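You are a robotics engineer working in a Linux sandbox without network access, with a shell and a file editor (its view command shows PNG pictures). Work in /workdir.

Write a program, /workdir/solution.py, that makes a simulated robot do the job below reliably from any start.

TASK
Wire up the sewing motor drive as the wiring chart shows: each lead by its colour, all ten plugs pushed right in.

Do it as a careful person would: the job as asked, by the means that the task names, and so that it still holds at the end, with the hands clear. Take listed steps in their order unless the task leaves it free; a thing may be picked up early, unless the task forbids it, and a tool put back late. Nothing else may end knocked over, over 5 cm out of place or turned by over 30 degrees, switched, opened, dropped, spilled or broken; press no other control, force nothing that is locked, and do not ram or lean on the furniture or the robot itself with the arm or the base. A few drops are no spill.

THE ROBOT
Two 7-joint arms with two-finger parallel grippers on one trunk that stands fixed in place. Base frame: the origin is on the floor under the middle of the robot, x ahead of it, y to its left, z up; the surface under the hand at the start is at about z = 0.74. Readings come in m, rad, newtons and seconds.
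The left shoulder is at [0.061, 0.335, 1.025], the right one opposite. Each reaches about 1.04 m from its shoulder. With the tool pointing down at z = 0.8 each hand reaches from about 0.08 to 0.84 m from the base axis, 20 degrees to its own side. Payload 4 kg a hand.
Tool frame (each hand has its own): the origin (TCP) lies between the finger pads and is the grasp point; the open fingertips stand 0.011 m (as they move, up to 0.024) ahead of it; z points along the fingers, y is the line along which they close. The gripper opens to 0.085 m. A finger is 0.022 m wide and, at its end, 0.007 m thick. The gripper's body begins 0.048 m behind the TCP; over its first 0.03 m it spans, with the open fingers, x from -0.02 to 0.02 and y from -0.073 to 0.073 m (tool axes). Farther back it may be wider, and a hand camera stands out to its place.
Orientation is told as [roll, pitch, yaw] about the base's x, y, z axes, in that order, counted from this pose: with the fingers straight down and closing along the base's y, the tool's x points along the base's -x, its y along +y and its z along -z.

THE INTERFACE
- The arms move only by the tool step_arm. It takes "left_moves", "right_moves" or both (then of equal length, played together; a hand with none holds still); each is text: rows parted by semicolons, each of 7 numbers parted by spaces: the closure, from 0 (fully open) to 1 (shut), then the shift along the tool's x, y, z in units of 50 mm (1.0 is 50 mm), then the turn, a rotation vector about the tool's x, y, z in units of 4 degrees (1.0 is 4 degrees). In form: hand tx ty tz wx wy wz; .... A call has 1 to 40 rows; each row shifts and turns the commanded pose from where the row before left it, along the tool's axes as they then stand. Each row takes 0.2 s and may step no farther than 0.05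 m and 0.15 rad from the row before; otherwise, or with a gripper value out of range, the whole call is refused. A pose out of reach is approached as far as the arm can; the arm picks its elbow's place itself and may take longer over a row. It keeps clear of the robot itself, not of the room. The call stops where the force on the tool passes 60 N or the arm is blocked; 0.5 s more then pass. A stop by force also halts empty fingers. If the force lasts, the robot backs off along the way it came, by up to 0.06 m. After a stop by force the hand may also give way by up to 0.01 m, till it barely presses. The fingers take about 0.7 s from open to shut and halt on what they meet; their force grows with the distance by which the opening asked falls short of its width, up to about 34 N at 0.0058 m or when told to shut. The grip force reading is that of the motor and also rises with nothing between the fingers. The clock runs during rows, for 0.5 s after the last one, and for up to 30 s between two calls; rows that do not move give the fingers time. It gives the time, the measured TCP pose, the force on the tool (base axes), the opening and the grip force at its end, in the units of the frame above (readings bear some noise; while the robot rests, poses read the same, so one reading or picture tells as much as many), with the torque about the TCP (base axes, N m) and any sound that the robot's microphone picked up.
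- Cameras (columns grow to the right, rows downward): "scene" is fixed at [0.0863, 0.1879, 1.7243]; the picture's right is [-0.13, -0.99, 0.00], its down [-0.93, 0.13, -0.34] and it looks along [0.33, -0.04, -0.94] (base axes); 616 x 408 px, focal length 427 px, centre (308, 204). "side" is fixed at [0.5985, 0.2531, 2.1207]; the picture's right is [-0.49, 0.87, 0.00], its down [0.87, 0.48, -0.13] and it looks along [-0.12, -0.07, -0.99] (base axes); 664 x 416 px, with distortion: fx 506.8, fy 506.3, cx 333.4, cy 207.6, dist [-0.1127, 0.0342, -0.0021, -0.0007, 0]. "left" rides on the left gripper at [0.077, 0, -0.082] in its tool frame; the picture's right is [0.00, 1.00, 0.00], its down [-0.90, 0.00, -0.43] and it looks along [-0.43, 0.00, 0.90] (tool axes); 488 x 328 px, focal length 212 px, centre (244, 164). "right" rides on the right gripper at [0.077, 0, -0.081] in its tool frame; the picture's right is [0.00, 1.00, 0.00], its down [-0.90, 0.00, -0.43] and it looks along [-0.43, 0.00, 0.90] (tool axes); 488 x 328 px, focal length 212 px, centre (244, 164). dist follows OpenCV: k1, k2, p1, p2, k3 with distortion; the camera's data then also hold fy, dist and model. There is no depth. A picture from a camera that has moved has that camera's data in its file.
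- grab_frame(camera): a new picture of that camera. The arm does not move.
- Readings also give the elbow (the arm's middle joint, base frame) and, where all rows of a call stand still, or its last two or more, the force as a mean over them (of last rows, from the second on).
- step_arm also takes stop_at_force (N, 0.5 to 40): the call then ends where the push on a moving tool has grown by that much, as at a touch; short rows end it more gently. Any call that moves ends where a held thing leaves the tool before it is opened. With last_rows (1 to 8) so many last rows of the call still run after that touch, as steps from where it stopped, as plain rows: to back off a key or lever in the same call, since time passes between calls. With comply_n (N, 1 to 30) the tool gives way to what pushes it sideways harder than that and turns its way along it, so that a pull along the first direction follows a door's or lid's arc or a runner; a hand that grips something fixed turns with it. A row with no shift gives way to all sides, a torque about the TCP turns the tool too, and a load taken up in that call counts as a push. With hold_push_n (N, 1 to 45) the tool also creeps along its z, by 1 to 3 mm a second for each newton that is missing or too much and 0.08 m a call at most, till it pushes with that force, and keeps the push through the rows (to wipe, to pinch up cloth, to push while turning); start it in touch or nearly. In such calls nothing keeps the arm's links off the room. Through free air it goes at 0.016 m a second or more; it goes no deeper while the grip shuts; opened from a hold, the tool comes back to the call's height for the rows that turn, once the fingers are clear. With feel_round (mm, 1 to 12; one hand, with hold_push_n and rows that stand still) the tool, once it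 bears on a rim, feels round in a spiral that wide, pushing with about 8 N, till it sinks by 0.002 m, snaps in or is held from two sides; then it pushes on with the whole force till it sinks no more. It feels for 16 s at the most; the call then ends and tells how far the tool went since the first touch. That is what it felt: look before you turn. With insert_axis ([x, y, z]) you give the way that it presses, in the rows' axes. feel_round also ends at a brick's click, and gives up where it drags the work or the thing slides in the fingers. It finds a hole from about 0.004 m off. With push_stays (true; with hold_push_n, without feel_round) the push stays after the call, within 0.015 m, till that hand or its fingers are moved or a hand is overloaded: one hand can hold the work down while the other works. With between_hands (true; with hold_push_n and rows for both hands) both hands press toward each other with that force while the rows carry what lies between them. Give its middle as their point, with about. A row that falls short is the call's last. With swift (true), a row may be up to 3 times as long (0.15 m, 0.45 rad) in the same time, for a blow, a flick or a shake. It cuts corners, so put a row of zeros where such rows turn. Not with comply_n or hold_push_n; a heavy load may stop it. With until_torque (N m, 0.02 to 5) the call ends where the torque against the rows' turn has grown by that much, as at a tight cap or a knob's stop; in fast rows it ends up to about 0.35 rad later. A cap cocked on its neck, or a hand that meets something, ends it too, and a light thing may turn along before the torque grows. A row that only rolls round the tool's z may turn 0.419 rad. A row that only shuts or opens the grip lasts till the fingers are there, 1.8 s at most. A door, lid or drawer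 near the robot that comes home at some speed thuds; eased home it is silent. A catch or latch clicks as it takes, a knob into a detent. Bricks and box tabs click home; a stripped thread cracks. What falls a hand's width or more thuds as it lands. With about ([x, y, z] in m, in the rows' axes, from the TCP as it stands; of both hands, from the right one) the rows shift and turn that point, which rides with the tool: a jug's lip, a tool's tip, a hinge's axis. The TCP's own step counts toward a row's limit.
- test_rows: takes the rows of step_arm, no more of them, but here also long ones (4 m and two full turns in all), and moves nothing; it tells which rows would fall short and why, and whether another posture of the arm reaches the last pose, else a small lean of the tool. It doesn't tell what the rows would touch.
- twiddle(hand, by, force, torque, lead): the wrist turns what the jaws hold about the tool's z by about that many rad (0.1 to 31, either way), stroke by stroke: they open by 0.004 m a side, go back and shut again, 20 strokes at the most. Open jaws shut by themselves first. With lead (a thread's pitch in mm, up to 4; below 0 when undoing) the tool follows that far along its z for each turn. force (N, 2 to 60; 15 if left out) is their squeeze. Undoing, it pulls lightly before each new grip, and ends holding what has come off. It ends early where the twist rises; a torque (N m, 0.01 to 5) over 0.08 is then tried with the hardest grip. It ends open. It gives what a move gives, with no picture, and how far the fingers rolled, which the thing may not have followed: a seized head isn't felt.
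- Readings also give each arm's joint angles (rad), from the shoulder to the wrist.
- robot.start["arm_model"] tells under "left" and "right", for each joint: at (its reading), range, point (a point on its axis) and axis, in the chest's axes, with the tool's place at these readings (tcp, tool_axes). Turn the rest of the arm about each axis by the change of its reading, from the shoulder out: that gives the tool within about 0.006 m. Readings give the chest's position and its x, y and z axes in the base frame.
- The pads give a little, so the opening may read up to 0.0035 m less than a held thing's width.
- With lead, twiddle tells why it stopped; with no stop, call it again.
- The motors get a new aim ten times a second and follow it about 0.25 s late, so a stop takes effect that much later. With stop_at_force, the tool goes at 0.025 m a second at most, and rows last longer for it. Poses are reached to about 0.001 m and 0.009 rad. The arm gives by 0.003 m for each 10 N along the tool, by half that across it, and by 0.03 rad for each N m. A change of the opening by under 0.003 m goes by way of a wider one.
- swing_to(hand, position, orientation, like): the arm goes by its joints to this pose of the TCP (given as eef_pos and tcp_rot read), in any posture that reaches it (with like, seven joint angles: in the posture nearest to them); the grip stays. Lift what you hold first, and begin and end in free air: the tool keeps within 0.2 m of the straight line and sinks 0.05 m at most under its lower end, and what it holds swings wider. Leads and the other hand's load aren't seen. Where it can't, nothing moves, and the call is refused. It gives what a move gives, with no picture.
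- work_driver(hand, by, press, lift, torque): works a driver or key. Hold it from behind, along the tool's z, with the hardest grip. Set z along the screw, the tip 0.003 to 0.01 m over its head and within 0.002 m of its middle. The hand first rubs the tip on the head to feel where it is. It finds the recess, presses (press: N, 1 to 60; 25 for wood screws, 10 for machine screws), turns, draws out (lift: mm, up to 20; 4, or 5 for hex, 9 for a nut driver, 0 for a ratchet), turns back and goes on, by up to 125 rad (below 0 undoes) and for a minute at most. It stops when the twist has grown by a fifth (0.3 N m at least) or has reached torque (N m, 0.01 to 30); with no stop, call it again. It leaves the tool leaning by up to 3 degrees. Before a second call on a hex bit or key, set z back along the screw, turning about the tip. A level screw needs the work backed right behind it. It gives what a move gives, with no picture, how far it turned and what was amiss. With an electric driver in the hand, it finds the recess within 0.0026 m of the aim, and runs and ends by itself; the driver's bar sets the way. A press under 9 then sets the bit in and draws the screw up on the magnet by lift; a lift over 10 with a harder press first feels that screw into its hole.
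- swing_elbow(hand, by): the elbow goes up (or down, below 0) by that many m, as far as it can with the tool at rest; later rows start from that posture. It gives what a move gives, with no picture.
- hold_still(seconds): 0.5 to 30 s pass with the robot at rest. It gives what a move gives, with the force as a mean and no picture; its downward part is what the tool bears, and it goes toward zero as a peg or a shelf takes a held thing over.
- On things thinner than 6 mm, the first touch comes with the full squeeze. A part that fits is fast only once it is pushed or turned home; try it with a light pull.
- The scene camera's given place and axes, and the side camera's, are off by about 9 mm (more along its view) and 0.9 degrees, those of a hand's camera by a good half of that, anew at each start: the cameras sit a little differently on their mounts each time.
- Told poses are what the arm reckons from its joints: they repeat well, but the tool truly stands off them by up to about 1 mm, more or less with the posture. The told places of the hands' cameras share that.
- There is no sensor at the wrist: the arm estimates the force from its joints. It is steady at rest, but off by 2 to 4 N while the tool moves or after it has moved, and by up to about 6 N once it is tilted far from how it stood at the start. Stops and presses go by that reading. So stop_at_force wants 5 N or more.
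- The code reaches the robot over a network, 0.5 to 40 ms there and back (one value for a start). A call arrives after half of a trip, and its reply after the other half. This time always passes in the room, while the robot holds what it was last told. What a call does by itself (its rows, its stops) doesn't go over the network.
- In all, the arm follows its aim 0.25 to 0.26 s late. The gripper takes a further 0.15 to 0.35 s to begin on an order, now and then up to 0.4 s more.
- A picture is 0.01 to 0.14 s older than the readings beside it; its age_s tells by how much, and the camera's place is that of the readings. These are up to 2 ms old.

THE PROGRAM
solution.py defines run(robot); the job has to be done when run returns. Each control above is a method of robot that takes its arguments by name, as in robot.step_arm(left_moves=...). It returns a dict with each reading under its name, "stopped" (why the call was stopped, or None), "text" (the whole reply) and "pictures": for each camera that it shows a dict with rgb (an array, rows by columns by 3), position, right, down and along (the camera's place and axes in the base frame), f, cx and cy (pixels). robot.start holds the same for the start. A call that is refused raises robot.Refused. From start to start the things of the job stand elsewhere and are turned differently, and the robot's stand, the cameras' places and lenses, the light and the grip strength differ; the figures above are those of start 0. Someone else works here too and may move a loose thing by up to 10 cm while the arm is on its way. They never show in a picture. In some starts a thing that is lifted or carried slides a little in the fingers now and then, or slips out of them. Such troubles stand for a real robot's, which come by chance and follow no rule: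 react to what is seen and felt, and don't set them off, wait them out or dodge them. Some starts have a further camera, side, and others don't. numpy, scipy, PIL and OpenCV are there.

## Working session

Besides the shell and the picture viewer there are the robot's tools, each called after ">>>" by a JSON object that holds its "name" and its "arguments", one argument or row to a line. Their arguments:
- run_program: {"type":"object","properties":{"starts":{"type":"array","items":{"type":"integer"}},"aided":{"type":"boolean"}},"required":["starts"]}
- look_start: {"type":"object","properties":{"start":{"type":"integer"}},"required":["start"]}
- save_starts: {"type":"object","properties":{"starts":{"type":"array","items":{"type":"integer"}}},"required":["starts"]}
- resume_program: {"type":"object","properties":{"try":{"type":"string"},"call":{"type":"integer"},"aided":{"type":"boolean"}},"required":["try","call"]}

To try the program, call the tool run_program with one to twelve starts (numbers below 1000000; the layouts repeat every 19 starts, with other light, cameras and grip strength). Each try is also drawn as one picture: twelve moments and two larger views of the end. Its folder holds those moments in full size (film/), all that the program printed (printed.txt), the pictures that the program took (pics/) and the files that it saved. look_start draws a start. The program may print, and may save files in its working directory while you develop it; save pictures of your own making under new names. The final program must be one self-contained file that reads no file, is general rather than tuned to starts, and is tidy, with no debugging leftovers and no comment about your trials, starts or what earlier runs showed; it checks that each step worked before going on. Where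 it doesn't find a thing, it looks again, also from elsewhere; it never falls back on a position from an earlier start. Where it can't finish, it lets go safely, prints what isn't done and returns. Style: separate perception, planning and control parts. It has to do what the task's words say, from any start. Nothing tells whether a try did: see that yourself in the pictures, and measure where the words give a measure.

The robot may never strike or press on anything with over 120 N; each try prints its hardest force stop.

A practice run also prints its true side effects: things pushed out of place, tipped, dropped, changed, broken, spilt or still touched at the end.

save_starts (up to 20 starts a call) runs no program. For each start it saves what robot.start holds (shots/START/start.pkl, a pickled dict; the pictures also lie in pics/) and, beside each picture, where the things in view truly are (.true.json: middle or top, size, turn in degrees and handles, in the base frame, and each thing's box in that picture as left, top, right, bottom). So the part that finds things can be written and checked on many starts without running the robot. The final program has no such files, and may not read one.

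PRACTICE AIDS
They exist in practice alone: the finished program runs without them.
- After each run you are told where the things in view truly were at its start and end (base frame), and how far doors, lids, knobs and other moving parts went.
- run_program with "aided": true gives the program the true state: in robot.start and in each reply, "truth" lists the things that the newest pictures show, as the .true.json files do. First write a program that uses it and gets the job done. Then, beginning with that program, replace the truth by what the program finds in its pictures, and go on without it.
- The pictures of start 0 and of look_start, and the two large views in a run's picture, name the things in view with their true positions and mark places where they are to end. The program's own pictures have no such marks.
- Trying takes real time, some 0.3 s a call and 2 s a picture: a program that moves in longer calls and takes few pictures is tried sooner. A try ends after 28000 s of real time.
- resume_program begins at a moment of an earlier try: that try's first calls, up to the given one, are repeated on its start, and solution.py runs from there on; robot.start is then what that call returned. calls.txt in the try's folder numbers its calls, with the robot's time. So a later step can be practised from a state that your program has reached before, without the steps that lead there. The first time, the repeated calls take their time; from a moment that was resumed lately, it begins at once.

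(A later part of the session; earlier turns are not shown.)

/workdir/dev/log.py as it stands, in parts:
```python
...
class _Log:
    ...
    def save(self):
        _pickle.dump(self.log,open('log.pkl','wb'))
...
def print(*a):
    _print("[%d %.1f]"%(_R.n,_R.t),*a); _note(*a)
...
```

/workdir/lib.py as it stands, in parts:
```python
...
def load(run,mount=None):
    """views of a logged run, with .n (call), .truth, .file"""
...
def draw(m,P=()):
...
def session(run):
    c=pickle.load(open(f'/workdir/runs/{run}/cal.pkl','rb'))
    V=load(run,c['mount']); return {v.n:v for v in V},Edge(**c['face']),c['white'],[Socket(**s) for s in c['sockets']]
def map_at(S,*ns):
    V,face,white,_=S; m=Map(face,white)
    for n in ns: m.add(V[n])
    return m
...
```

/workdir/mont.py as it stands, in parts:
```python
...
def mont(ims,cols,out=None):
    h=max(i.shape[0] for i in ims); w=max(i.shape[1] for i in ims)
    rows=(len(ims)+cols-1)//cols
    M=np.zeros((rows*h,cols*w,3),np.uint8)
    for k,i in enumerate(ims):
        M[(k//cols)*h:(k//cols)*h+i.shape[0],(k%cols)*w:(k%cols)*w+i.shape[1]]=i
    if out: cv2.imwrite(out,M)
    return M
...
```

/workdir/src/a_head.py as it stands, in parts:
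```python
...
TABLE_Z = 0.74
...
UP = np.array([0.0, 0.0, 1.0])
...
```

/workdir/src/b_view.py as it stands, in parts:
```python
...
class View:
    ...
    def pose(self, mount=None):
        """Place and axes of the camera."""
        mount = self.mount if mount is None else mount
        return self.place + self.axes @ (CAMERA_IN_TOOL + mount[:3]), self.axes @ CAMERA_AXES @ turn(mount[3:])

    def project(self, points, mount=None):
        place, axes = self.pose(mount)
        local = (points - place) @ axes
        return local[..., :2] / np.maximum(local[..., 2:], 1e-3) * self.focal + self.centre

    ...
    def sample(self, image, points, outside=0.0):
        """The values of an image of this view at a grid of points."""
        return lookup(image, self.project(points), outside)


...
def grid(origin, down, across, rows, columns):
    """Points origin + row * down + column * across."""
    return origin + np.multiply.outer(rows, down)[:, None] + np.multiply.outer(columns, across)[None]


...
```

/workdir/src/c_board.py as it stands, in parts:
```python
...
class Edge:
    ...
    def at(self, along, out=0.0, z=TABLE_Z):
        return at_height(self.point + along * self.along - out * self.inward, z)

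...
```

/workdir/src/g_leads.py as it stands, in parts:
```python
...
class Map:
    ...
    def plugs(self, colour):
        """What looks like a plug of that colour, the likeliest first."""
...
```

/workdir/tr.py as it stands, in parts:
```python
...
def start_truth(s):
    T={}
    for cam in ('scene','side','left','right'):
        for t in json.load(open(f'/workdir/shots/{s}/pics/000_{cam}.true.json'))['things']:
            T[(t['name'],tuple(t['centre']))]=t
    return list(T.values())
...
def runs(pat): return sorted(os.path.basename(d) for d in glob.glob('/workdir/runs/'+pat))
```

```bash
cd /workdir && python3 sh.py 010_start0 010_start1 010_start2 010_start7 -p; cat tr.py mont.py; nproc
```

```text
010_start0
  22 black 1 [0.399 0.249] 89 0.92 |z0.5 c2.60 |cable l0 c0.64 0.100,0.154,97>0.180,0.244,120
  37 black 1 [0.303 0.333] 113 0.93 |z-0.5 c0.00 |w12.7  [-3.3 -0.1 20.4] 90 |pushed 1.6 SNAP
  56 black 3 [0.395 0.07] -82 0.95 |z-0.5 c2.97 |plug l0 c0.76 0.107,0.020,-83>0.097,0.090,-83
  71 black 3 [0.408 0.138] -73 0.97 |z-0.5 c2.57 |plug l0 c0.73 0.094,0.088,-72>0.103,0.108,-72
  86 black 3 [0.398 0.156] -58 0.97 |z-0.5 c3.11 |plug l0 c0.77 0.104,0.107,-57>0.084,0.087,-57
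  101 black 3 [0.417 0.136] -57 0.97 |z-0.5 c0.54 |w12.7  [-1.1 -0. 19.] 85 |pushed -0.7  |w12.7  [-1.8 -0.2 18.9] 86 |felt 1.6 SNAP
  123 blue 2 [0.424 0.36] 93 0.99 |z0.5 c0.00 |w12.7  [-4.3 0.2 20.1] 91 |pushed 0.5 SNAP
  142 blue 5 [0.443 0.008] -76 0.99 |z-0.5 c0.07 |w12.7  [-3.7 -0.1 21.3] 90 |pushed 0.4 SNAP
  161 green 10 [0.391 -0.008] -88 0.98 |z-0.5 c0.00 |w12.7  [-5. 0. 20.1] 90 |pushed -0.3 SNAP
  180 green 7 [0.365 0.179] 77 0.93 |z-0.5 c0.76 |w12.7  [-5.8 -0.4 18.7] 79 |pushed -13.3  |w12.7  [-6.1 -0.2 18.9] 80 |felt -6.4 
  205 green 7 [0.363 0.1] 49 0.8 |z-0.5 c0.00 |w12.7  [-6.4 0.3 20.3] 88 |pushed -12.8  |w12.7  [-7.2 -0.4 20.5] 89 |felt -0.8 SNAP
  227 red 9 [0.288 0.08] -101 0.96 |z-0.5 c0.00 |w12.7  [-3.4 0.1 19.3] 91 |pushed -0.6 SNAP
  246 red 6 [0.31 0.22] 92 0.96 |z-0.5 c0.00 |w12.7  [-3.9 -0.1 19.3] 90 |pushed 0.6 SNAP
  265 yellow 4 [0.333 0.268] 88 0.96 |z-0.5 c2.35 |plug l0 c0.62 0.169,0.222,89>0.189,0.242,89
  280 yellow 4 [0.313 0.286] 90 0.96 |z0.5 c0.00 |w12.7  [-4. -0.2 19.9] 92 |pushed 0.1 SNAP
  299 yellow 8 [0.318 -0.084] -90 0.98 |z-0.5 c0.00 |w12.7  [-4.7 0.2 20.] 90 |pushed -0.7 SNAP
  pressed 1 0.0127 [-0.1 0.7 -0.7] [0.4 0. -0.1] False
  pressed 2 0.0127 [-0. 0.6 -0.4] [0.3 -0.1 0.1] False
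  pressed 3 0.0127 [-0.8 -0.3 0.5] [1.1 0.2 -0.8] False
  pressed 4 0.0127 [0.1 -0. -0.9] [0.4 -0.2 0.3] False
  pressed 5 0.0127 [-0.6 -0.1 0.2] [0.4 0.2 0.1] False
  pressed 6 0.0127 [-0.4 -0.2 -0.9] [0.3 0.1 0.1] False
  pressed 7 0.0127 [0. -0.4 0.3] [0.4 0.2 -0.2] False
  pressed 8 0.0127 [-0.1 -0.3 -0.5] [0.4 -0.1 0.2] False
  pressed 9 0.0127 [-0.3 0.1 -0.1] [0.4 -0.1 0.1] False
  pressed 10 0.0127 [-1. -0.2 -0.5] [0.2 -0.2 0.1] False
010_start1
  22 green 7 [0.504 0.339] 83 0.95 |z0.5 c- |plug l-14 c0.24 0.047,0.288,84>0.087,0.298,84
  37 green 10 [0.426 -0.019] -107 0.93 |z-0.5 c1.92 |plug l0 c0.59 0.128,-0.075,-108>0.198,-0.136,-108
  52 green 10 [0.357 -0.077] -109 0.95 |z-0.5 c0.00 |w12.7  [-6.2 0.3 20.8] 90 |pushed 0.6 SNAP
  71 green 7 [0.423 0.086] 76 0.96 |z-0.5 c2.17 |plug l0 c0.70 0.130,0.025,77>0.110,-0.015,77
  86 green 7 [0.444 0.048] 68 0.91 |z-0.5 c0.00 |w12.7  [-6.8 0.3 20.4] 90 |pushed 0.1 SNAP
  105 blue 2 [0.493 0.203] 89 0.99 |z0.5 c0.13 |w12.7  [-4.4 1.2 22.1] 90 |pushed -0.8 SNAP
  124 blue 5 [0.461 -0.087] -67 0.97 |z-0.5 c0.00 |w12.7  [-3.5 0.5 19.4] 91 |pushed 0.6 SNAP
  143 black 1 [0.405 0.125] 105 0.72 |z-0.5 c5.45 |plug l0 c0.96 0.145,0.071,105>0.085,0.082,82
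  158 black 3 [0.539 -0.232] -71 0.67 |z-0.5 c- |cable l8 c4.52 0.040,-0.210,-58>0.130,-0.260,-58
  173 black 1 [0.453 0.076] 66 0.88 |z-0.5 c1.07 |w12.7  [-4. 0.6 22.7] 90 |pushed -1.4 SNAP
  192 black 3 [0.409 0.] -71 0.78 |z-0.5 c1.04 |plug l0 c0.53 0.139,-0.057,-71>0.080,0.033,-49
  207 black 3 [0.465 0.089] -41 0.88 |z-0.5 c0.00 |w12.7  [-3.8 0.9 19.9] 88 |pushed -1.0 SNAP
  226 yellow 4 [0.391 0.173] 91 0.94 |z-0.5 c0.00 |w12.7  [-6.1 0. 20.2] 90 |pushed -2.2 SNAP
  245 yellow 8 [0.389 -0.195] -88 0.96 |z-0.5 c0.00 |w12.7  [-4.3 0.8 20.1] 91 |pushed -0.5 SNAP
  264 red 9 [0.316 -0.18] -92 0.94 |z0.5 c0.00 |w12.7  [-4. 0.8 19.8] 91 |pushed 0.3 SNAP
  283 red 6 [0.33 0.11] 107 0.93 |z-0.5 c- |plug l8 c0.22 0.224,0.066,107>0.184,-0.014,85
  298 red 6 [0.363 0.033] 68 0.91 |z0.5 c0.00 |w12.7  [-4.1 -0.3 20.5] 90 |pushed -0.6 SNAP
  pressed 1 0.0127 [0.3 -0.6 0.3] [0.2 0. 0.1] False
  pressed 2 0.0127 [-0.1 -0.3 0.] [0.3 -0.1 0.2] False
  pressed 3 0.0127 [-0.5 -0.3 -0.3] [0.1 0.1 0.3] False
  pressed 4 0.0127 [0.1 -0.3 0.7] [0.2 -0.1 0.2] False
  pressed 5 0.0127 [-0.5 -0.3 -0.1] [0.1 0. 0.2] False
  pressed 6 0.0127 [-0.3 -0. 0.9] [0.2 0. 0.1] False
  pressed 7 0.0127 [0.2 0.4 -0.6] [0.3 -0.2 0.1] False
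  pressed 8 0.0127 [-0.3 0.1 0.] [0.2 -0.2 0.2] False
  pressed 9 0.0127 [1. 0.2 0.5] [0.3 0. 0.2] False
  pressed 10 0.0127 [-0.3 -0. -0.7] [0.2 -0.2 0.3] False
010_start2
  22 black 3 [0.47 -0.19] -80 0.99 |z0.5 c- |plug l20 c0.35 0.035,-0.240,-82>0.085,-0.320,-82
  37 blue 5 [0.461 -0.107] -83 0.99 |z-0.5 c- |plug l14 c0.24 0.044,-0.158,-86>0.185,-0.258,-108
  52 blue 2 [0.444 0.145] 77 1.0 |z-0.5 c0.07 |w12.7  [-2.2 0.2 22.1] 88 |pushed 1.4 SNAP
  71 blue 5 [0.325 -0.079] -93 0.98 |z-0.5 c0.00 |w12.7  [-1.4 0.3 18.3] 94 |pushed -0.2 SNAP
  90 green 10 [0.429 -0.221] -76 0.98 |z-0.5 c0.97 |w12.7  [-4.9 -0.5 20.5] 90 |pushed -13.4  |w12.7  [-5.1 0.2 20.7] 90 |felt -1.6 SNAP
  112 green 7 [0.389 0.099] 84 0.67 |z0.5 c18.27 |cable l0 c1.55 0.122,-0.044,80>0.092,-0.134,80
  127 green 7 [0.432 0.006] 48 0.96 |z-0.5 c3.90 |plug l0 c0.89 0.078,-0.051,48>0.108,-0.031,70
  142 green 7 [0.402 0.03] 63 0.97 |z-0.5 c3.15 |plug l0 c0.82 0.107,-0.028,64>0.087,-0.078,64 |The grip failed: 2.4 mm wide 8.0 mm off.
  154 green 7 [0.403 0.031] 64 0.97 |z-0.5 c4.38 |cable l0 c1.22 0.165,-0.148,62>0.145,-0.188,62
  169 green 7 [0.392 -0.017] 45 0.96 |z-0.5 c0.30 |w12.7  [-4.5 0.1 19.7] 89 |pushed -11.8  |w12.7  [-5. -0.2 19.8] 90 |felt -0.1 SNAP
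  191 black 1 [0.401 0.059] 68 0.95 |z-0.5 c1.96 |plug l0 c0.08 0.108,0.000,67>0.087,0.070,67
  206 black 1 [0.423 0.13] 67 0.97 |z-0.5 c0.00 |w12.7  [-1.7 -0.1 18.8] 91 |pushed 1.7 SNAP
  225 black 3 [0.363 0.001] -76 0.96 |z-0.5 c2.99 |plug l0 c0.63 0.140,-0.056,-76>0.100,-0.006,-31
  240 black 3 [0.398 0.043] -43 0.99 |z0.5 c0.00 |w12.7  [-1.5 0.3 19.4] 90 |pushed 1.6 SNAP
  259 yellow 4 [0.354 0.123] 88 0.99 |z-0.5 c0.00 |w12.7  [-3.1 0.2 19.5] 90 |pushed 0.3 SNAP
  278 yellow 8 [0.363 -0.197] -81 0.99 |z-0.5 c0.00 |w12.7  [-1.5 0.6 19.8] 90 |pushed -0.3 SNAP
  297 red 9 [0.29 -0.152] -96 0.96 |z0.5 c0.00 |w12.7  [-2.6 -0.2 19.8] 91 |pushed -0.1 SNAP
  316 red 6 [0.315 0.122] 95 0.97 |z-0.5 c0.07 |w12.7  [-3. -0.4 20.1] 90 |pushed -0.2 SNAP
  pressed 1 0.0127 [0.7 0.1 0.4] [0.2 -0.1 0.1] False
  pressed 2 0.0127 [-0.2 0.1 -0.3] [0.2 -0.1 0.1] False
  pressed 3 0.0127 [-0.3 0.1 0.1] [0.1 -0.1 0.] False
  pressed 4 0.0127 [-0.3 -0.7 0.4] [0.1 0. 0.] False
  pressed 5 0.0127 [0.8 -0.4 -0.5] [0.6 0. 0.3] False
  pressed 6 0.0127 [1. 0. 0.8] [0.1 -0.1 0.] False
  pressed 7 0.0127 [-0.7 0.1 -0.5] [0.3 -0.1 0.2] False
  pressed 8 0.0127 [0.7 0.2 0.3] [0.2 -0.1 0.2] False
  pressed 9 0.0127 [-0.6 0.2 -0.9] [0.3 -0.2 0.2] False
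  pressed 10 0.0127 [-1.2 0.4 0.3] [0.3 -0.3 0.1] False
010_start7
  22 blue 5 [0.566 -0.12] -80 0.99 |z0.5 c- |plug l20 c0.84 0.038,-0.169,-83>0.108,-0.199,-106 |The grip failed: 21.2 mm wide 4.3 mm off.
  33 black 3 [0.571 -0.223] -71 0.98 |z-0.5 c- |cable l8 c1.02 0.060,-0.215,-68>0.110,-0.215,-68
  48 blue 5 [0.565 -0.12] -81 0.99 |z0.5 c- |plug l20 c1.35 0.038,-0.169,-84>0.148,-0.279,-107
  63 blue 2 [0.527 0.14] 78 0.99 |z-0.5 c0.15 |The grip failed: 24.8 mm wide 6.1 mm off.
  74 blue 2 [0.527 0.14] 78 0.99 |z-0.5 c1.43 |w12.8  [-2.7 -0.5 20.2] 90 |pushed -0.0 SNAP
  93 blue 5 [0.453 -0.089] -86 0.98 |z-0.5 c0.10 |w12.8  [-2.4 -0.1 19.8] 90 |pushed -0.2 SNAP
  112 black 1 [0.504 0.115] 86 0.98 |z-0.5 c0.00 |w12.8  [-2.8 -0.1 20.3] 90 |pushed 0.4 SNAP
  131 black 3 [0.489 -0.005] -69 0.97 |z-0.5 c2.40 |plug l0 c0.60 0.111,-0.062,-70>0.081,0.048,-48
  146 black 3 [0.511 0.077] -45 0.92 |z-1.5 c3.78 |plug l0 c0.84 0.093,0.028,-44>0.083,0.068,-44
  161 black 3 [0.513 0.09] -46 0.8 |z-2.5 c3.12 |plug l0 c0.75 0.094,0.044,-45>0.084,0.084,-45
  176 black 3 [0.509 0.097] -46 0.87 |z-2.5 c3.56 |plug l0 c0.80 0.098,0.050,-46>0.088,0.080,-46
  191 black 3 [0.506 0.1] -48 0.82 |z-2.5 c2.94 |plug l0 c0.74 0.100,0.051,-47>0.090,0.081,-47
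  206 black 3 [0.503 0.099] -49 0.77 |z-1.5 c3.18 |plug l0 c0.80 0.101,0.052,-46>0.081,0.082,-46
  221 black 3 [0.504 0.1] -50 0.74 |z-2.5 c4.16 |plug l0 c0.89 0.100,0.052,-48>0.080,0.082,-48
  236 black 3 [0.506 0.102] -49 0.77 |z-2.5 c3.85 |plug l0 c0.85 0.099,0.053,-46>0.079,0.083,-46
  251 black 3 [0.503 0.103] -50 0.68 |z-2.5 c4.35 |cable l0 c1.22 0.165,0.175,-71>0.145,0.215,-71
  266 black 3 [0.504 0.118] -44 0.88 |z-2.5 c3.55 |w12.8  [-6.3 -0.3 17.9] 84 |pushed -7.7  |w12.8  [-7. -0.2 18.2] 84 |felt -4.1 SNAP
  288 green 10 [0.485 -0.088] -84 0.98 |z-0.5 c0.00 |w12.8  [-3.6 0.3 20.3] 90 |pushed 1.0 SNAP
  307 green 7 [0.443 0.078] 86 0.96 |z-0.5 c3.45 |cable l0 c0.63 0.160,-0.017,96>0.120,-0.057,74
  322 green 7 [0.499 0.035] 59 0.97 |z-0.5 c0.00 |w12.8  [-5.7 0.6 20.7] 90 |pushed -0.1 SNAP
  341 yellow 4 [0.433 0.186] 90 0.99 |z-0.5 c0.00 |w12.8  [-4. -0. 19.6] 90 |pushed -0.9 SNAP
  360 yellow 8 [0.426 -0.188] -89 0.99 |z-0.5 c0.00 |w12.8  [-2.4 0.2 19.7] 91 |pushed -0.1 SNAP
  379 red 9 [0.371 -0.095] -90 0.98 |z0.5 c0.00 |w12.8  [-3.7 0.1 19.7] 90 |pushed 0.9 SNAP
  398 red 6 [0.372 0.105] 108 0.98 |z-0.5 c- |plug l14 c0.24 0.231,0.053,110>0.181,-0.017,87
  413 red 6 [0.42 0.038] 69 0.97 |z-0.5 c0.00 |w12.8  [-3.5 0.1 19.7] 90 |pushed 0.2 SNAP
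  pressed 1 0.0128 [0. 0.2 0.2] [0.2 -0.2 0.1] False
  pressed 2 0.0128 [-0.1 -0.1 0.6] [0. -0.1 0.1] False
  pressed 3 0.0128 [-0.7 0. -0.3] [0.1 0. 0.2] False
  pressed 4 0.0128 [-0.6 -0.2 0.8] [0.3 0.1 0.3] False
  pressed 5 0.0128 [-0.6 -0.3 0.1] [2.7 0. 0.2] False
  pressed 6 0.0128 [0.1 -0.2 -0.] [0.2 -0.1 0.1] False
  pressed 7 0.0128 [0.1 0.6 -0.] [0.2 -0.2 0.] False
  pressed 8 0.0128 [-0.5 0.1 0.3] [0.3 -0.2 0.1] False
  pressed 9 0.0128 [0.2 0. 0.5] [0.1 -0.1 0.2] False
  pressed 10 0.0128 [-0.9 0.5 -0.9] [0.3 -0.4 0.] False
import json,numpy as np
def plugs(truth,col):
    lead=[t for t in truth if t['name']==col+' lead']
    out=[]
    for t in truth:
        if t['name']==col+' plug':
            c=np.array(t['centre']); a=np.radians(t['yaw']+90); d=np.array([np.cos(a),np.sin(a),0])
            if lead:
                k=min(lead[0]['corners'],key=lambda q:np.linalg.norm(c-q))
                if d@(c-k)<0: d=-d
            out.append((c,d,t))
    return sorted(out,key=lambda q:-q[0][1])
def start_truth(s):
    T={}
    for cam in ('scene','side','left','right'):
        for t in json.load(open(f'/workdir/shots/{s}/pics/000_{cam}.true.json'))['things']:
            T[(t['name'],tuple(t['centre']))]=t
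    return list(T.values())
import glob,cv2,pickle,os
def pics(run):
    out=[]
    for f in sorted(glob.glob(f'/workdir/runs/{run}/pics/*_left.png'))[1:]:
        p=json.load(open(f[:-3]+'json')); p['rgb']=cv2.imread(f)[...,::-1]; p['file']=os.path.basename(f); out.append(p)
    return out
def save(name,im,sc=1):
    im=np.clip(im,0,255).astype(np.uint8)
    if sc!=1: im=cv2.resize(im,None,fx=sc,fy=sc,interpolation=cv2.INTER_CUBIC)
    cv2.imwrite('/workdir/view/'+name+'.png',im[...,::-1] if im.ndim==3 else im)
def runs(pat): return sorted(os.path.basename(d) for d in glob.glob('/workdir/runs/'+pat))
import sys,cv2,numpy as np
def mont(ims,cols,out=None):
    h=max(i.shape[0] for i in ims); w=max(i.shape[1] for i in ims)
    rows=(len(ims)+cols-1)//cols
    M=np.zeros((rows*h,cols*w,3),np.uint8)
    for k,i in enumerate(ims):
        M[(k//cols)*h:(k//cols)*h+i.shape[0],(k%cols)*w:(k%cols)*w+i.shape[1]]=i
    if out: cv2.imwrite(out,M)
    return M
if __name__=='__main__':
    out=sys.argv[1]; cols=int(sys.argv[2]); sc=float(sys.argv[3])
    ims=[]
    for f in sys.argv[4:]:
        i=cv2.imread(f); i=cv2.resize(i,None,fx=sc,fy=sc,interpolation=cv2.INTER_CUBIC)
        cv2.putText(i,f[-28:],(3,12),0,0.4,(0,255,255),1)
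        ims.append(i)
    mont(ims,cols,out)
2
```

```bash
cd /workdir && cat > t9.py <<'E'
from lib import *
# history of the true places of one colour's plugs
run,col=sys.argv[1:3]
L=pickle.load(open(f'runs/{run}/log.pkl','rb'))
last=None
for n,name,k,e in L:
    T=[(np.round(t['centre'],3).tolist(),t['tilt']) for t in e.get('truth') or [] if t['name']==col+' plug']
    if name=='grab_frame' and T and T!=last: print(n,T); last=T
E
python3 t9.py 010_start4 blue | tail -22; python3 t9.py 010_start6 blue | tail -12;  python3 t9.py 010_start3 yellow | tail -5
python3 - <<'E'
import sys; sys.path.insert(0,'/workdir')
from lib import *
S=session('010_start9'); m=map_at(S,20,22)
a=draw(m,[p for c in range(5) for p in m.plugs(c)[:2]])
S=session('010_start7'); m=map_at(S,129,131)
b=draw(m,[p for c in range(5) for p in m.plugs(c)[:2]])
save('a',mont([a,b],1),1.4)
E
```

```text
344 [([0.638, 0.212, 0.782], 90), ([0.56, -0.042, 0.748], 82)]
348 [([0.638, 0.212, 0.782], 90), ([0.561, -0.04, 0.748], 82)]
357 [([0.638, 0.213, 0.782], 91), ([0.567, -0.033, 0.748], 81)]
372 [([0.638, 0.213, 0.782], 91), ([0.563, -0.034, 0.749], 79)]
381 [([0.638, 0.213, 0.782], 91), ([0.563, -0.034, 0.748], 79)]
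384 [([0.638, 0.213, 0.782], 91), ([0.57, -0.024, 0.748], 80)]
397 [([0.638, 0.213, 0.782], 91), ([0.574, -0.014, 0.748], 81)]
409 [([0.638, 0.213, 0.782], 91), ([0.573, -0.014, 0.748], 82)]
422 [([0.638, 0.213, 0.782], 91), ([0.573, -0.013, 0.748], 82)]
434 [([0.638, 0.213, 0.782], 91), ([0.572, -0.011, 0.748], 82)]
438 [([0.638, 0.213, 0.782], 91), ([0.572, -0.012, 0.748], 82)]
447 [([0.638, 0.213, 0.782], 91), ([0.572, -0.011, 0.748], 82)]
459 [([0.638, 0.213, 0.782], 91), ([0.571, -0.012, 0.748], 82)]
463 [([0.638, 0.213, 0.782], 91), ([0.572, -0.012, 0.748], 82)]
472 [([0.638, 0.213, 0.782], 91), ([0.572, -0.011, 0.748], 82)]
484 [([0.638, 0.213, 0.781], 91), ([0.571, -0.012, 0.748], 82)]
497 [([0.638, 0.213, 0.781], 91), ([0.572, -0.012, 0.748], 82)]
509 [([0.638, 0.213, 0.781], 91), ([0.571, -0.012, 0.748], 82)]
513 [([0.638, 0.213, 0.781], 92), ([0.571, -0.012, 0.748], 82)]
522 [([0.638, 0.213, 0.781], 92), ([0.572, -0.012, 0.748], 82)]
537 [([0.638, 0.213, 0.781], 92), ([0.575, -0.01, 0.748], 82)]
587 [([0.641, 0.213, 0.781], 93), ([0.602, 0.022, 0.748], 83)]
391 [([0.491, 0.214, 0.783], 88), ([0.378, 0.072, 0.75], 89)]
396 [([0.491, 0.214, 0.783], 88), ([0.375, 0.069, 0.752], 92)]
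405 [([0.491, 0.214, 0.783], 88), ([0.372, 0.067, 0.752], 92)]
417 [([0.491, 0.214, 0.783], 88), ([0.372, 0.067, 0.751], 93)]
430 [([0.491, 0.214, 0.783], 88), ([0.373, 0.067, 0.751], 92)]
442 [([0.491, 0.214, 0.783], 88), ([0.372, 0.067, 0.751], 92)]
467 [([0.491, 0.214, 0.783], 88), ([0.371, 0.066, 0.75], 90)]
480 [([0.491, 0.214, 0.783], 88), ([0.373, 0.067, 0.749], 88)]
505 [([0.491, 0.214, 0.783], 88), ([0.374, 0.068, 0.747], 86)]
530 [([0.491, 0.214, 0.783], 88), ([0.374, 0.069, 0.747], 86)]
542 [([0.491, 0.214, 0.783], 88), ([0.375, 0.069, 0.747], 86)]
566 [([0.492, 0.213, 0.783], 88), ([0.375, 0.069, 0.747], 86)]
448 [([0.524, 0.1, 0.782], 87), ([0.384, -0.198, 0.747], 90)]
453 [([0.541, 0.1, 0.783], 87), ([0.383, -0.195, 0.747], 90)]
464 [([0.541, 0.1, 0.783], 87), ([0.384, -0.194, 0.747], 90)]
467 [([0.541, 0.1, 0.783], 88), ([0.524, -0.087, 0.781], 91)]
472 [([0.541, 0.1, 0.783], 88), ([0.542, -0.087, 0.782], 90)]
```

View /workdir/view/a.png

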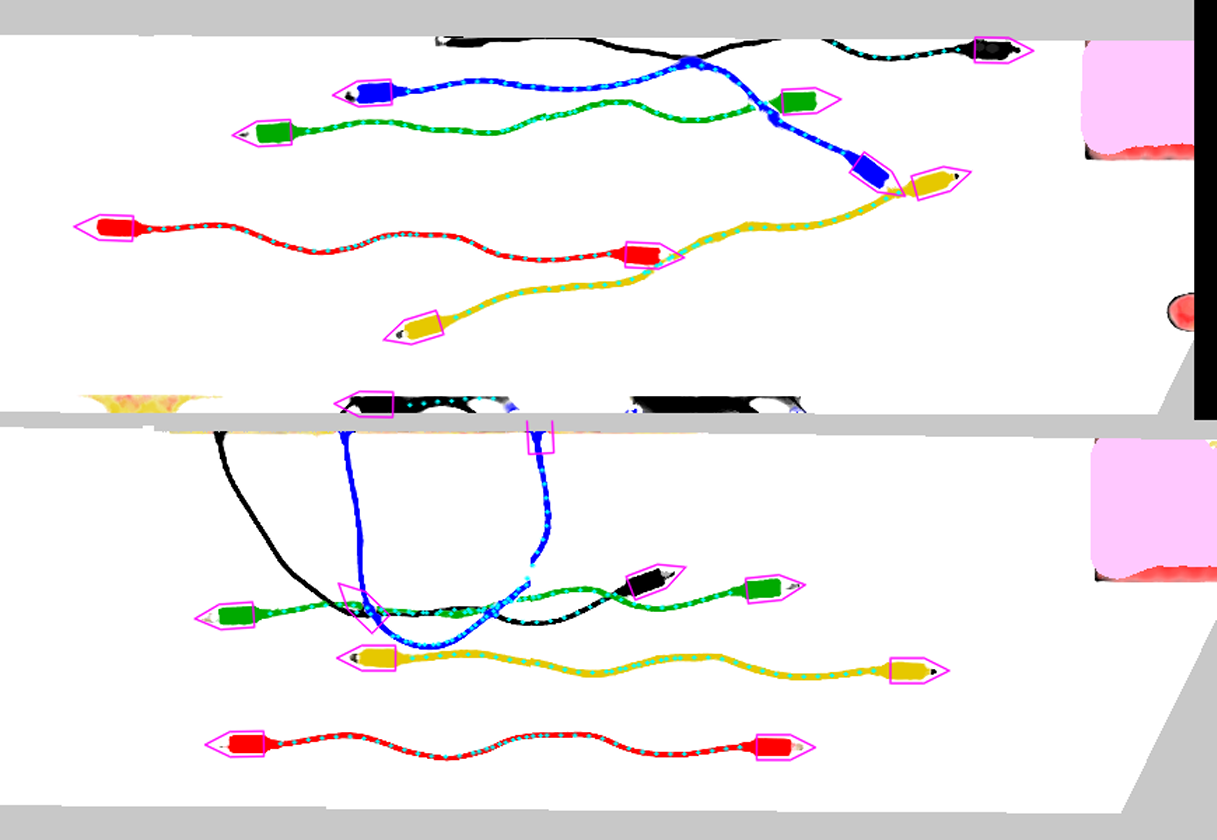

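```bash
cd /workdir && python3 t9.py 010_start4 blue | sed -n 14,36p; python3 t9.py 010_start6 blue | sed -n 8,34p; sed -n 1,200p runs/010_start4/trace.txt | awk -F'[][ ]' '$2>=120 && $2<=200' | cut -c1-200
```

```text
238 [([0.638, 0.212, 0.782], 89), ([0.534, -0.028, 0.749], 78)]
250 [([0.638, 0.212, 0.782], 89), ([0.561, -0.038, 0.755], 52)]
254 [([0.638, 0.212, 0.782], 89), ([0.565, -0.037, 0.755], 55)]
263 [([0.638, 0.212, 0.782], 90), ([0.558, -0.033, 0.749], 79)]
272 [([0.638, 0.212, 0.782], 90), ([0.558, -0.033, 0.748], 80)]
275 [([0.638, 0.212, 0.782], 90), ([0.579, -0.046, 0.751], 66)]
279 [([0.638, 0.212, 0.782], 90), ([0.582, -0.048, 0.751], 68)]
288 [([0.638, 0.212, 0.782], 90), ([0.549, -0.059, 0.748], 82)]
297 [([0.638, 0.212, 0.782], 90), ([0.55, -0.059, 0.748], 81)]
300 [([0.638, 0.212, 0.782], 90), ([0.581, -0.056, 0.749], 74)]
304 [([0.638, 0.212, 0.782], 90), ([0.581, -0.056, 0.749], 75)]
313 [([0.638, 0.212, 0.782], 90), ([0.551, -0.057, 0.748], 83)]
325 [([0.638, 0.212, 0.782], 90), ([0.555, -0.046, 0.748], 82)]
344 [([0.638, 0.212, 0.782], 90), ([0.56, -0.042, 0.748], 82)]
348 [([0.638, 0.212, 0.782], 90), ([0.561, -0.04, 0.748], 82)]
357 [([0.638, 0.213, 0.782], 91), ([0.567, -0.033, 0.748], 81)]
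372 [([0.638, 0.213, 0.782], 91), ([0.563, -0.034, 0.749], 79)]
381 [([0.638, 0.213, 0.782], 91), ([0.563, -0.034, 0.748], 79)]
384 [([0.638, 0.213, 0.782], 91), ([0.57, -0.024, 0.748], 80)]
397 [([0.638, 0.213, 0.782], 91), ([0.574, -0.014, 0.748], 81)]
409 [([0.638, 0.213, 0.782], 91), ([0.573, -0.014, 0.748], 82)]
422 [([0.638, 0.213, 0.782], 91), ([0.573, -0.013, 0.748], 82)]
434 [([0.638, 0.213, 0.782], 91), ([0.572, -0.011, 0.748], 82)]
93 [([0.41, 0.301, 0.748], 82), ([0.491, 0.06, 0.783], 87)]
96 [([0.474, 0.213, 0.784], 82), ([0.491, 0.06, 0.783], 87)]
100 [([0.48, 0.214, 0.781], 83), ([0.491, 0.06, 0.783], 87)]
109 [([0.373, 0.225, 0.752], 82), ([0.491, 0.06, 0.783], 88)]
118 [([0.373, 0.225, 0.751], 80), ([0.491, 0.06, 0.783], 88)]
121 [([0.47, 0.212, 0.785], 80), ([0.491, 0.06, 0.783], 88)]
125 [([0.477, 0.214, 0.787], 80), ([0.491, 0.06, 0.783], 88)]
134 [([0.369, 0.227, 0.752], 82), ([0.491, 0.06, 0.783], 88)]
146 [([0.471, 0.213, 0.787], 82), ([0.491, 0.06, 0.783], 88)]
150 [([0.478, 0.214, 0.79], 83), ([0.491, 0.06, 0.782], 89)]
159 [([0.366, 0.229, 0.749], 75), ([0.491, 0.06, 0.782], 89)]
168 [([0.365, 0.229, 0.749], 76), ([0.491, 0.06, 0.782], 89)]
171 [([0.472, 0.214, 0.784], 76), ([0.491, 0.06, 0.782], 89)]
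175 [([0.479, 0.213, 0.782], 76), ([0.491, 0.06, 0.782], 89)]
184 [([0.374, 0.224, 0.751], 80), ([0.491, 0.06, 0.782], 89)]
199 [([0.34, 0.26, 0.747], 90), ([0.491, 0.06, 0.782], 89)]
208 [([0.339, 0.26, 0.746], 90), ([0.491, 0.06, 0.782], 89)]
211 [([0.474, 0.214, 0.781], 90), ([0.491, 0.06, 0.782], 89)]
216 [([0.492, 0.213, 0.782], 90), ([0.491, 0.06, 0.782], 89)]
233 [([0.491, 0.214, 0.783], 88), ([0.395, 0.147, 0.75], 89)]
366 [([0.491, 0.214, 0.783], 88), ([0.378, 0.073, 0.75], 89)]
391 [([0.491, 0.214, 0.783], 88), ([0.378, 0.072, 0.75], 89)]
396 [([0.491, 0.214, 0.783], 88), ([0.375, 0.069, 0.752], 92)]
405 [([0.491, 0.214, 0.783], 88), ([0.372, 0.067, 0.752], 92)]
417 [([0.491, 0.214, 0.783], 88), ([0.372, 0.067, 0.751], 93)]
430 [([0.491, 0.214, 0.783], 88), ([0.373, 0.067, 0.751], 92)]
442 [([0.491, 0.214, 0.783], 88), ([0.372, 0.067, 0.751], 92)]
[124 184.1] overview blue (5, array([ 0.474, -0.002]), -82, 0.97)
[126 187.2]   close score 0.98 [-0.1 -0.7 -0.5] r6.5 o25 yaw-82 t8 l0 gap0.0 cost0.00 out0.178 al-0.047
[131 193.0]   gripped w12.8 tip [-25.5   0.   22.8] ('true', array([-4.1, -0.3, 20.4]), 90)
[134 198.0]   before w12.8 tip [-25.5   0.   22.8] ('true', array([-4.2,  0.6, 20.6]), 90)
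[136 201.8]   pushed depth-pin -0.0 F [-1.8, -2.8, 0.9] True 
[139 204.4]   seated (array([-11.7,  -0. ,   0.9]), 91)
[143 208.9] overview red (9, array([ 0.587, -0.038]), -51, 0.97)
[145 212.2]   close score 0.97 [-0.3 -1.3 -0.5] r6.5 o25 yaw-52 t8 l0 gap0.0 cost0.00 out0.067 al-0.084
[150 218.8]   gripped w12.8 tip [-24.8  -0.   23.2] ('true', array([-3.2, -0. , 19.7]), 89)
[153 223.0]   before w12.8 tip [-24.8  -0.   23.2] ('true', array([-3.9, -0.3, 19.8]), 89)
[155 226.2]   pushed depth-pin -8.1 F [-2.0, -0.3, 4.0] False stopped in row 9 (left hand): the force on the tool changed 
[157 227.1]   before w12.8 tip [-24.8  -0.   23.2] ('true', array([-3.5,  0.5, 20.1]), 91)
[158 231.3]   felt depth-pin -0.2 F [-2.5, -2.4, -0.3] True 
[161 234.1]   seated (array([-11.9,  -0.2,   1.1]), 89)
[165 237.8] overview red (6, array([0.544, 0.132]), 71, 0.98)
[167 240.8]   close score 0.97 [-0.1 -0.3 -0.5] r6.5 o21 yaw72 t8 l0 gap0.0 cost6.02 out0.109 al0.076
[167 240.8]   shift r6.5 o24 yaw72 t0 l0 gap4.0 cost1.15 out0.110 al0.072 -> r6.5 o24 yaw95 t0 l0 gap3.0 cost1.15 out0.180 al-0.018
[174 252.0]   down  0.0128 [ 0.0003 -0.0003  0.001 ]
[180 260.3] overview red (6, array([0.469, 0.057]), 111, 0.97)
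[182 263.0]   close score 0.99 [ 2.8  0.9 -1.5] None
[182 263.0]   shift r2.0 o15 yaw-55 t0 l0 gap-0.5 cost0.74 out0.170 al-0.024 -> r2.0 o15 yaw-78 t0 l0 gap3.0 cost0.74 out0.190 al-0.054
[189 273.7]   down  0.0053 [-0.0005 -0.0001 -0.0001]
[195 281.8] overview red (6, array([0.455, 0.055]), 159, 0.96)
[197 284.1]   close score 0.95 [ 2.1 -0.1 -4.5] None
[197 284.1]   shift r2.0 o15 yaw69 t0 l0 gap-0.5 cost1.28 out0.149 al-0.129 -> None
```

```bash
cd /workdir && python3 t9.py 010_start4 blue | sed -n 6,14p; grep -E "^\[(2[012][0-9]) " runs/010_start6/trace.txt | cut -c1-200;  python3 - <<'E'
import sys; sys.path.insert(0,'/workdir')
from lib import *
S=session('010_start4'); ims=[]
for ns in ((141,143),(163,165),(178,180),(193,195)):
    m=map_at(S,*ns); ims.append(draw(m,[p for c in range(5) for p in m.plugs(c)[:2]])[:260,80:680])
S=session('010_start6')
for ns in ((218,220),(233,235)):
    m=map_at(S,*ns); ims.append(draw(m,[p for c in range(5) for p in m.plugs(c)[:2]])[:260,80:680])
save('a',mont(ims,2),1.1)
E
```

```text
100 [([0.625, 0.214, 0.781], 91), ([0.522, -0.092, 0.747], 88)]
105 [([0.642, 0.213, 0.782], 90), ([0.522, -0.092, 0.747], 88)]
122 [([0.642, 0.213, 0.782], 90), ([0.477, 0.0, 0.747], 90)]
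131 [([0.642, 0.213, 0.782], 90), ([0.476, 0.0, 0.746], 90)]
134 [([0.642, 0.213, 0.782], 90), ([0.625, 0.06, 0.78], 90)]
139 [([0.642, 0.213, 0.782], 90), ([0.642, 0.06, 0.782], 91)]
178 [([0.639, 0.212, 0.782], 90), ([0.539, -0.043, 0.748], 80)]
193 [([0.638, 0.212, 0.782], 89), ([0.527, -0.026, 0.749], 76)]
238 [([0.638, 0.212, 0.782], 89), ([0.534, -0.028, 0.749], 78)]
[201 319.1] overview blue (2, array([0.342, 0.262]), 62, 0.95)
[203 322.3]   close score 0.96 [ 1.9 -0.1 -0.5] r6.5 o25 yaw62 t8 l0 gap0.0 cost0.00 out0.166 al0.208
[208 328.3]   gripped w12.7 tip [-25.1  -0.   22.9] ('true', array([-1.4,  0.5, 20.1]), 90)
[211 333.1]   before w12.7 tip [-25.1  -0.   22.9] ('true', array([-2.2,  0.1, 20. ]), 90)
[213 336.9]   pushed depth-pin 0.7 F [-1.6, -0.2, 1.3] True 
[216 339.5]   seated (array([-13. ,  -0.1,   0.4]), 90)
[220 343.2] overview black (1, array([0.362, 0.175]), 113, 0.74)
[222 347.3]   close score 0.88 [-2.7  0.  -0.5] r6.5 o25 yaw112 t8 l7 gap0.0 cost4.80 out0.141 al0.120
[222 347.3]   shift r6.5 o24 yaw-68 t0 l0 gap4.0 cost1.26 out0.139 al0.116 -> r6.5 o24 yaw-68 t0 l0 gap3.0 cost1.26 out0.159 al0.196
[229 362.2]   down  0.0125 [ 0.     -0.0005  0.0029]
```

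View /workdir/view/a.png

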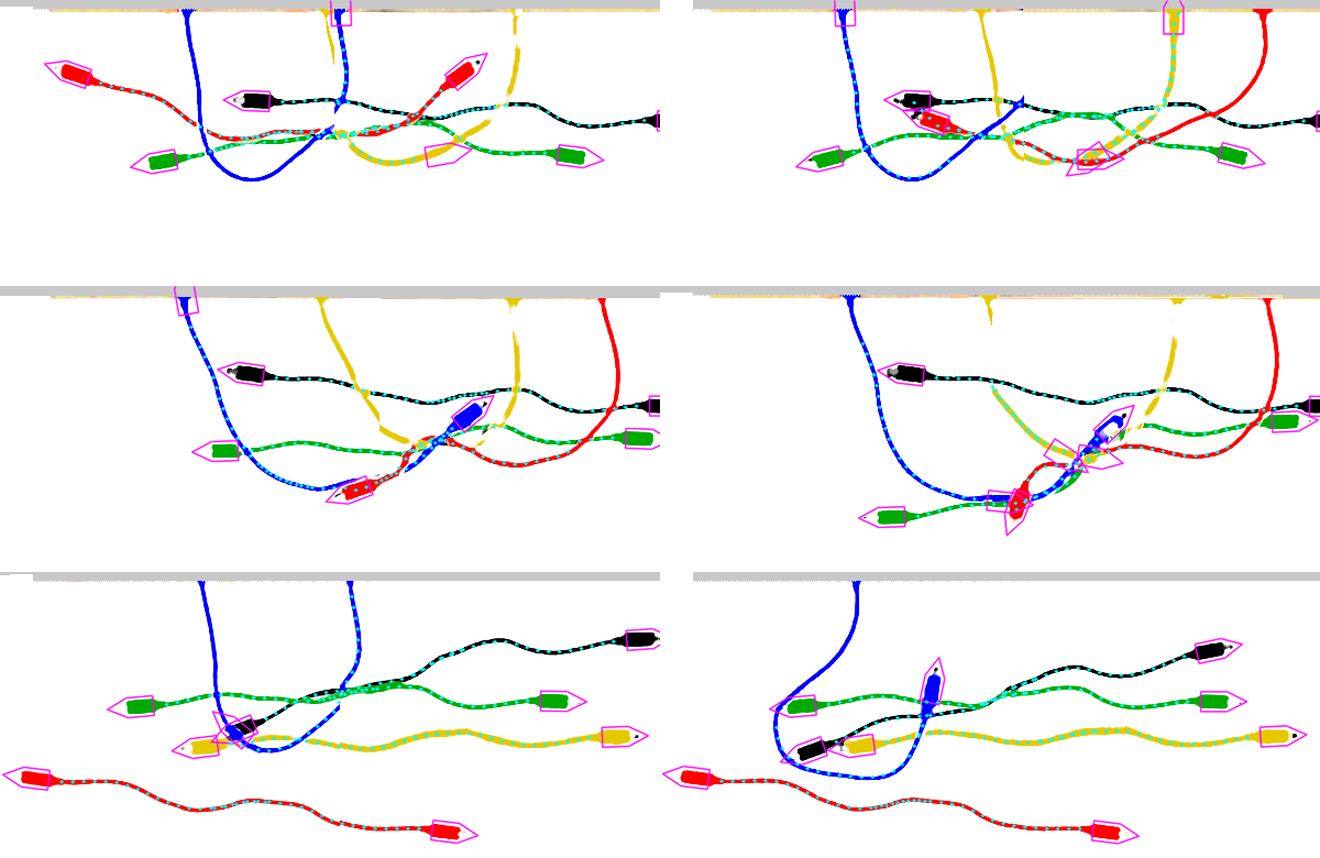

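```bash
cd /workdir && python3 - <<'E'
from lib import *
for t in start_truth(0):
    if 'plug' not in t['name'] and 'lead' not in t['name']: print(t['name'],t.get('centre'),t.get('top'),t.get('size'),t.get('yaw'))
for r in runs('010*'):
    L=pickle.load(open(f'runs/{r}/log.pkl','rb'))
    Q=np.array([e['left_joint angles'] for n,name,k,e in L[3:] if 'left_joint angles' in e])
    N=[n for n,name,k,e in L[3:] if 'left_joint angles' in e]
    print(r,Q.min(0).round(2),Q.max(0).round(2),[n for n,q in zip(N,Q) if q[5]>-0.25][:6])
import pickle
s=pickle.load(open('shots/0/start.pkl','rb')); print(np.round(s['arm_model']['left']['range'],2).tolist())
print([ (n,name,e['left_joint angles']) for n,name,k,e in pickle.load(open('runs/010_start6/log.pkl','rb')) if 20<=n<=38 and 'left_joint angles' in e and name=='step_arm'])
E
```

```text
case lid [0.5, -0.305, 0.776] None [0.216, 0.156, 0.073] -180.0
010_start0 [-0.35  0.08 -0.21  1.27  1.83 -1.29 -1.48] [1.69 1.04 1.66 2.49 3.07 0.13 1.91] [4, 12, 14, 16]
010_start1 [ 0.54  0.32  0.43  0.71  1.57 -1.66 -1.49] [ 1.69  1.33  1.78  2.27  2.84 -0.29  1.76] []
010_start2 [ 0.37  0.13  0.23  0.74  1.94 -1.56 -1.54] [ 1.84  1.24  1.76  2.32  3.05 -0.03  1.46] [4, 14, 16]
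010_start3 [ 0.72  0.44  0.56  0.82  1.54 -1.69 -1.61] [ 1.74  1.28  1.79  2.29  2.68 -0.32  2.17] []
010_start4 [ 0.49  0.57  0.39  0.71  1.79 -1.68 -1.55] [ 1.38  1.28  1.46  2.03  2.81 -0.31  1.84] []
010_start6 [-0.67  0.13 -1.21  0.37 -1.62 -1.25 -3.07] [1.83 1.5  2.35 2.53 3.05 2.05 3.06] [4, 14, 16, 25, 29, 33]
010_start7 [ 0.61  0.53  0.61  0.73  1.84 -1.76 -1.41] [ 1.53  1.31  1.76  2.09  2.69 -0.29  1.78] []
010_start9 [ 0.89  0.27  0.76  0.6   1.46 -1.75 -1.33] [ 1.84  1.47  2.04  2.51  2.57 -0.3   2.56] []
[[-3.05, 3.05], [-2.2, 2.2], [-3.05, 3.05], [0.03, 2.53], [-3.05, 3.05], [-2.04, 2.04], [-3.05, 3.05]]
[(21, 'step_arm', [1.258, 0.553, 0.525, 1.414, 2.864, -1.25, -0.71]), (23, 'step_arm', [0.606, 0.532, 0.942, 1.981, 2.588, -0.906, -0.937]), (25, 'step_arm', [0.346, 0.48, 0.4, 2.377, 1.363, -0.162, 0.126]), (26, 'step_arm', [0.454, 0.578, 0.56, 2.402, 1.133, -0.304, 0.342]), (27, 'step_arm', [0.473, 0.674, 0.6, 2.388, 1.047, -0.387, 0.419]), (28, 'step_arm', [0.475, 0.679, 0.602, 2.388, 1.042, -0.393, 0.422]), (29, 'step_arm', [0.276, 0.457, 0.307, 2.365, 1.501, -0.112, -0.009]), (30, 'step_arm', [0.29, 0.543, 0.379, 2.532, 0.628, -0.311, 0.899]), (31, 'step_arm', [0.003, 0.585, 0.007, 2.527, -0.014, -0.318, 1.557]), (32, 'step_arm', [0.003, 0.585, 0.007, 2.527, -0.012, -0.316, 1.555]), (33, 'step_arm', [0.705, 0.19, 0.822, 2.457, -0.677, 0.257, 2.257]), (34, 'step_arm', [0.864, 0.148, 0.648, 1.993, -0.099, 1.026, 2.972]), (36, 'step_arm', [1.208, 0.536, 0.532, 1.447, -0.279, 1.234, 2.494]), (38, 'step_arm', [0.314, 0.901, -0.935, 1.375, 0.731, 1.232, 3.056])]
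```

```bash
cd /workdir && python3 - <<'E'
from lib import *
S=session('010_start7'); V,face,white,so=S
pts=grid(face.at(face.left+0.02,0,TABLE_Z+0.13),-UP,-face.along,np.arange(0,0.13,0.0005),np.arange(0,0.62,0.0005))
print(sorted(V)[:12])
out=np.zeros(pts.shape,np.float32); best=np.full(pts.shape[:2],9.)
for n in (4,6,8,10,12,14,16):
    if n not in V: continue
    v=V[n]; p=v.project(pts); ok=(p[...,0]>0)&(p[...,0]<487)&(p[...,1]>0)&(p[...,1]<327)
    d=np.where(ok,np.linalg.norm(pts-v.pose()[0],axis=2),9); m=d<best; out[m]=v.sample(v.rgb,pts)[m]; best[m]=d[m]
for h in range(0,130,10): out[259-2*h,:20]=(255,0,255)
save('a',np.vstack([out,cv2.resize(V[4].rgb[::-1,::-1],(1240,833))[200:700]]))
E
```

```text
[3, 5, 7, 9, 11, 13, 15, 17, 20, 22, 24, 31]Traceback (most recent call last):
  File "<stdin>", line 11, in <module>
KeyError: 4
```

View /workdir/view/a.png

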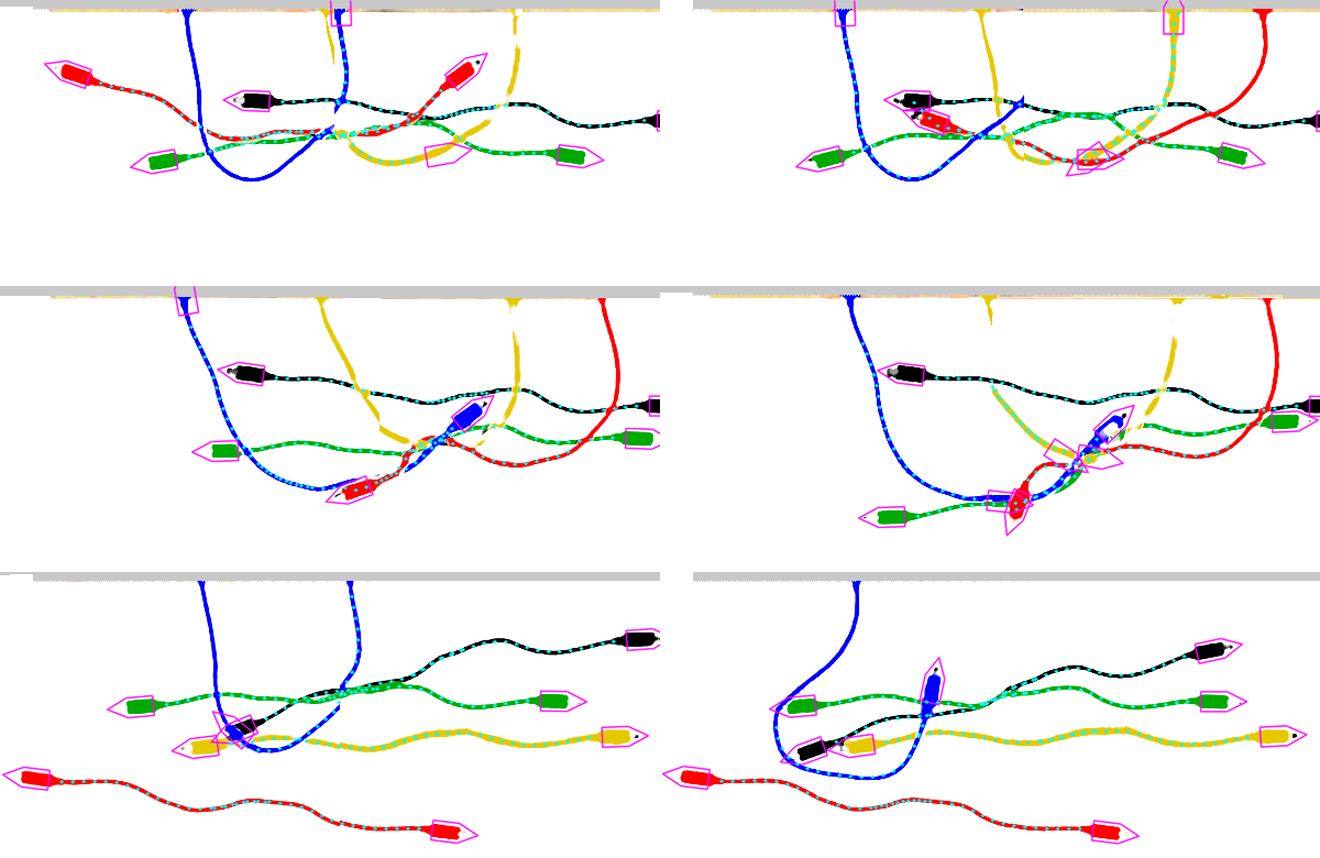

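```bash
cd /workdir && python3 - <<'E'
from lib import *
S=session('010_start7'); V,face,white,so=S
pts=grid(face.at(face.left+0.02,0,TABLE_Z+0.13),-UP,-face.along,np.arange(0,0.13,0.0005),np.arange(0,0.62,0.0005))
out=np.zeros(pts.shape,np.float32); best=np.full(pts.shape[:2],9.)
for n in (7,9,11,13,15,17):
    v=V[n]; p=v.project(pts); ok=(p[...,0]>0)&(p[...,0]<487)&(p[...,1]>0)&(p[...,1]<327)
    d=np.where(ok,np.linalg.norm(pts-v.pose()[0],axis=2),9); m=d<best; out[m]=v.sample(v.rgb,pts)[m]; best[m]=d[m]
for h in range(0,130,10): out[259-2*h,:20]=(255,0,255)
v=V[5]
save('a',np.vstack([out,v.sample(v.rgb,pts)]),0.9)
E
```

```text
(no output)
```

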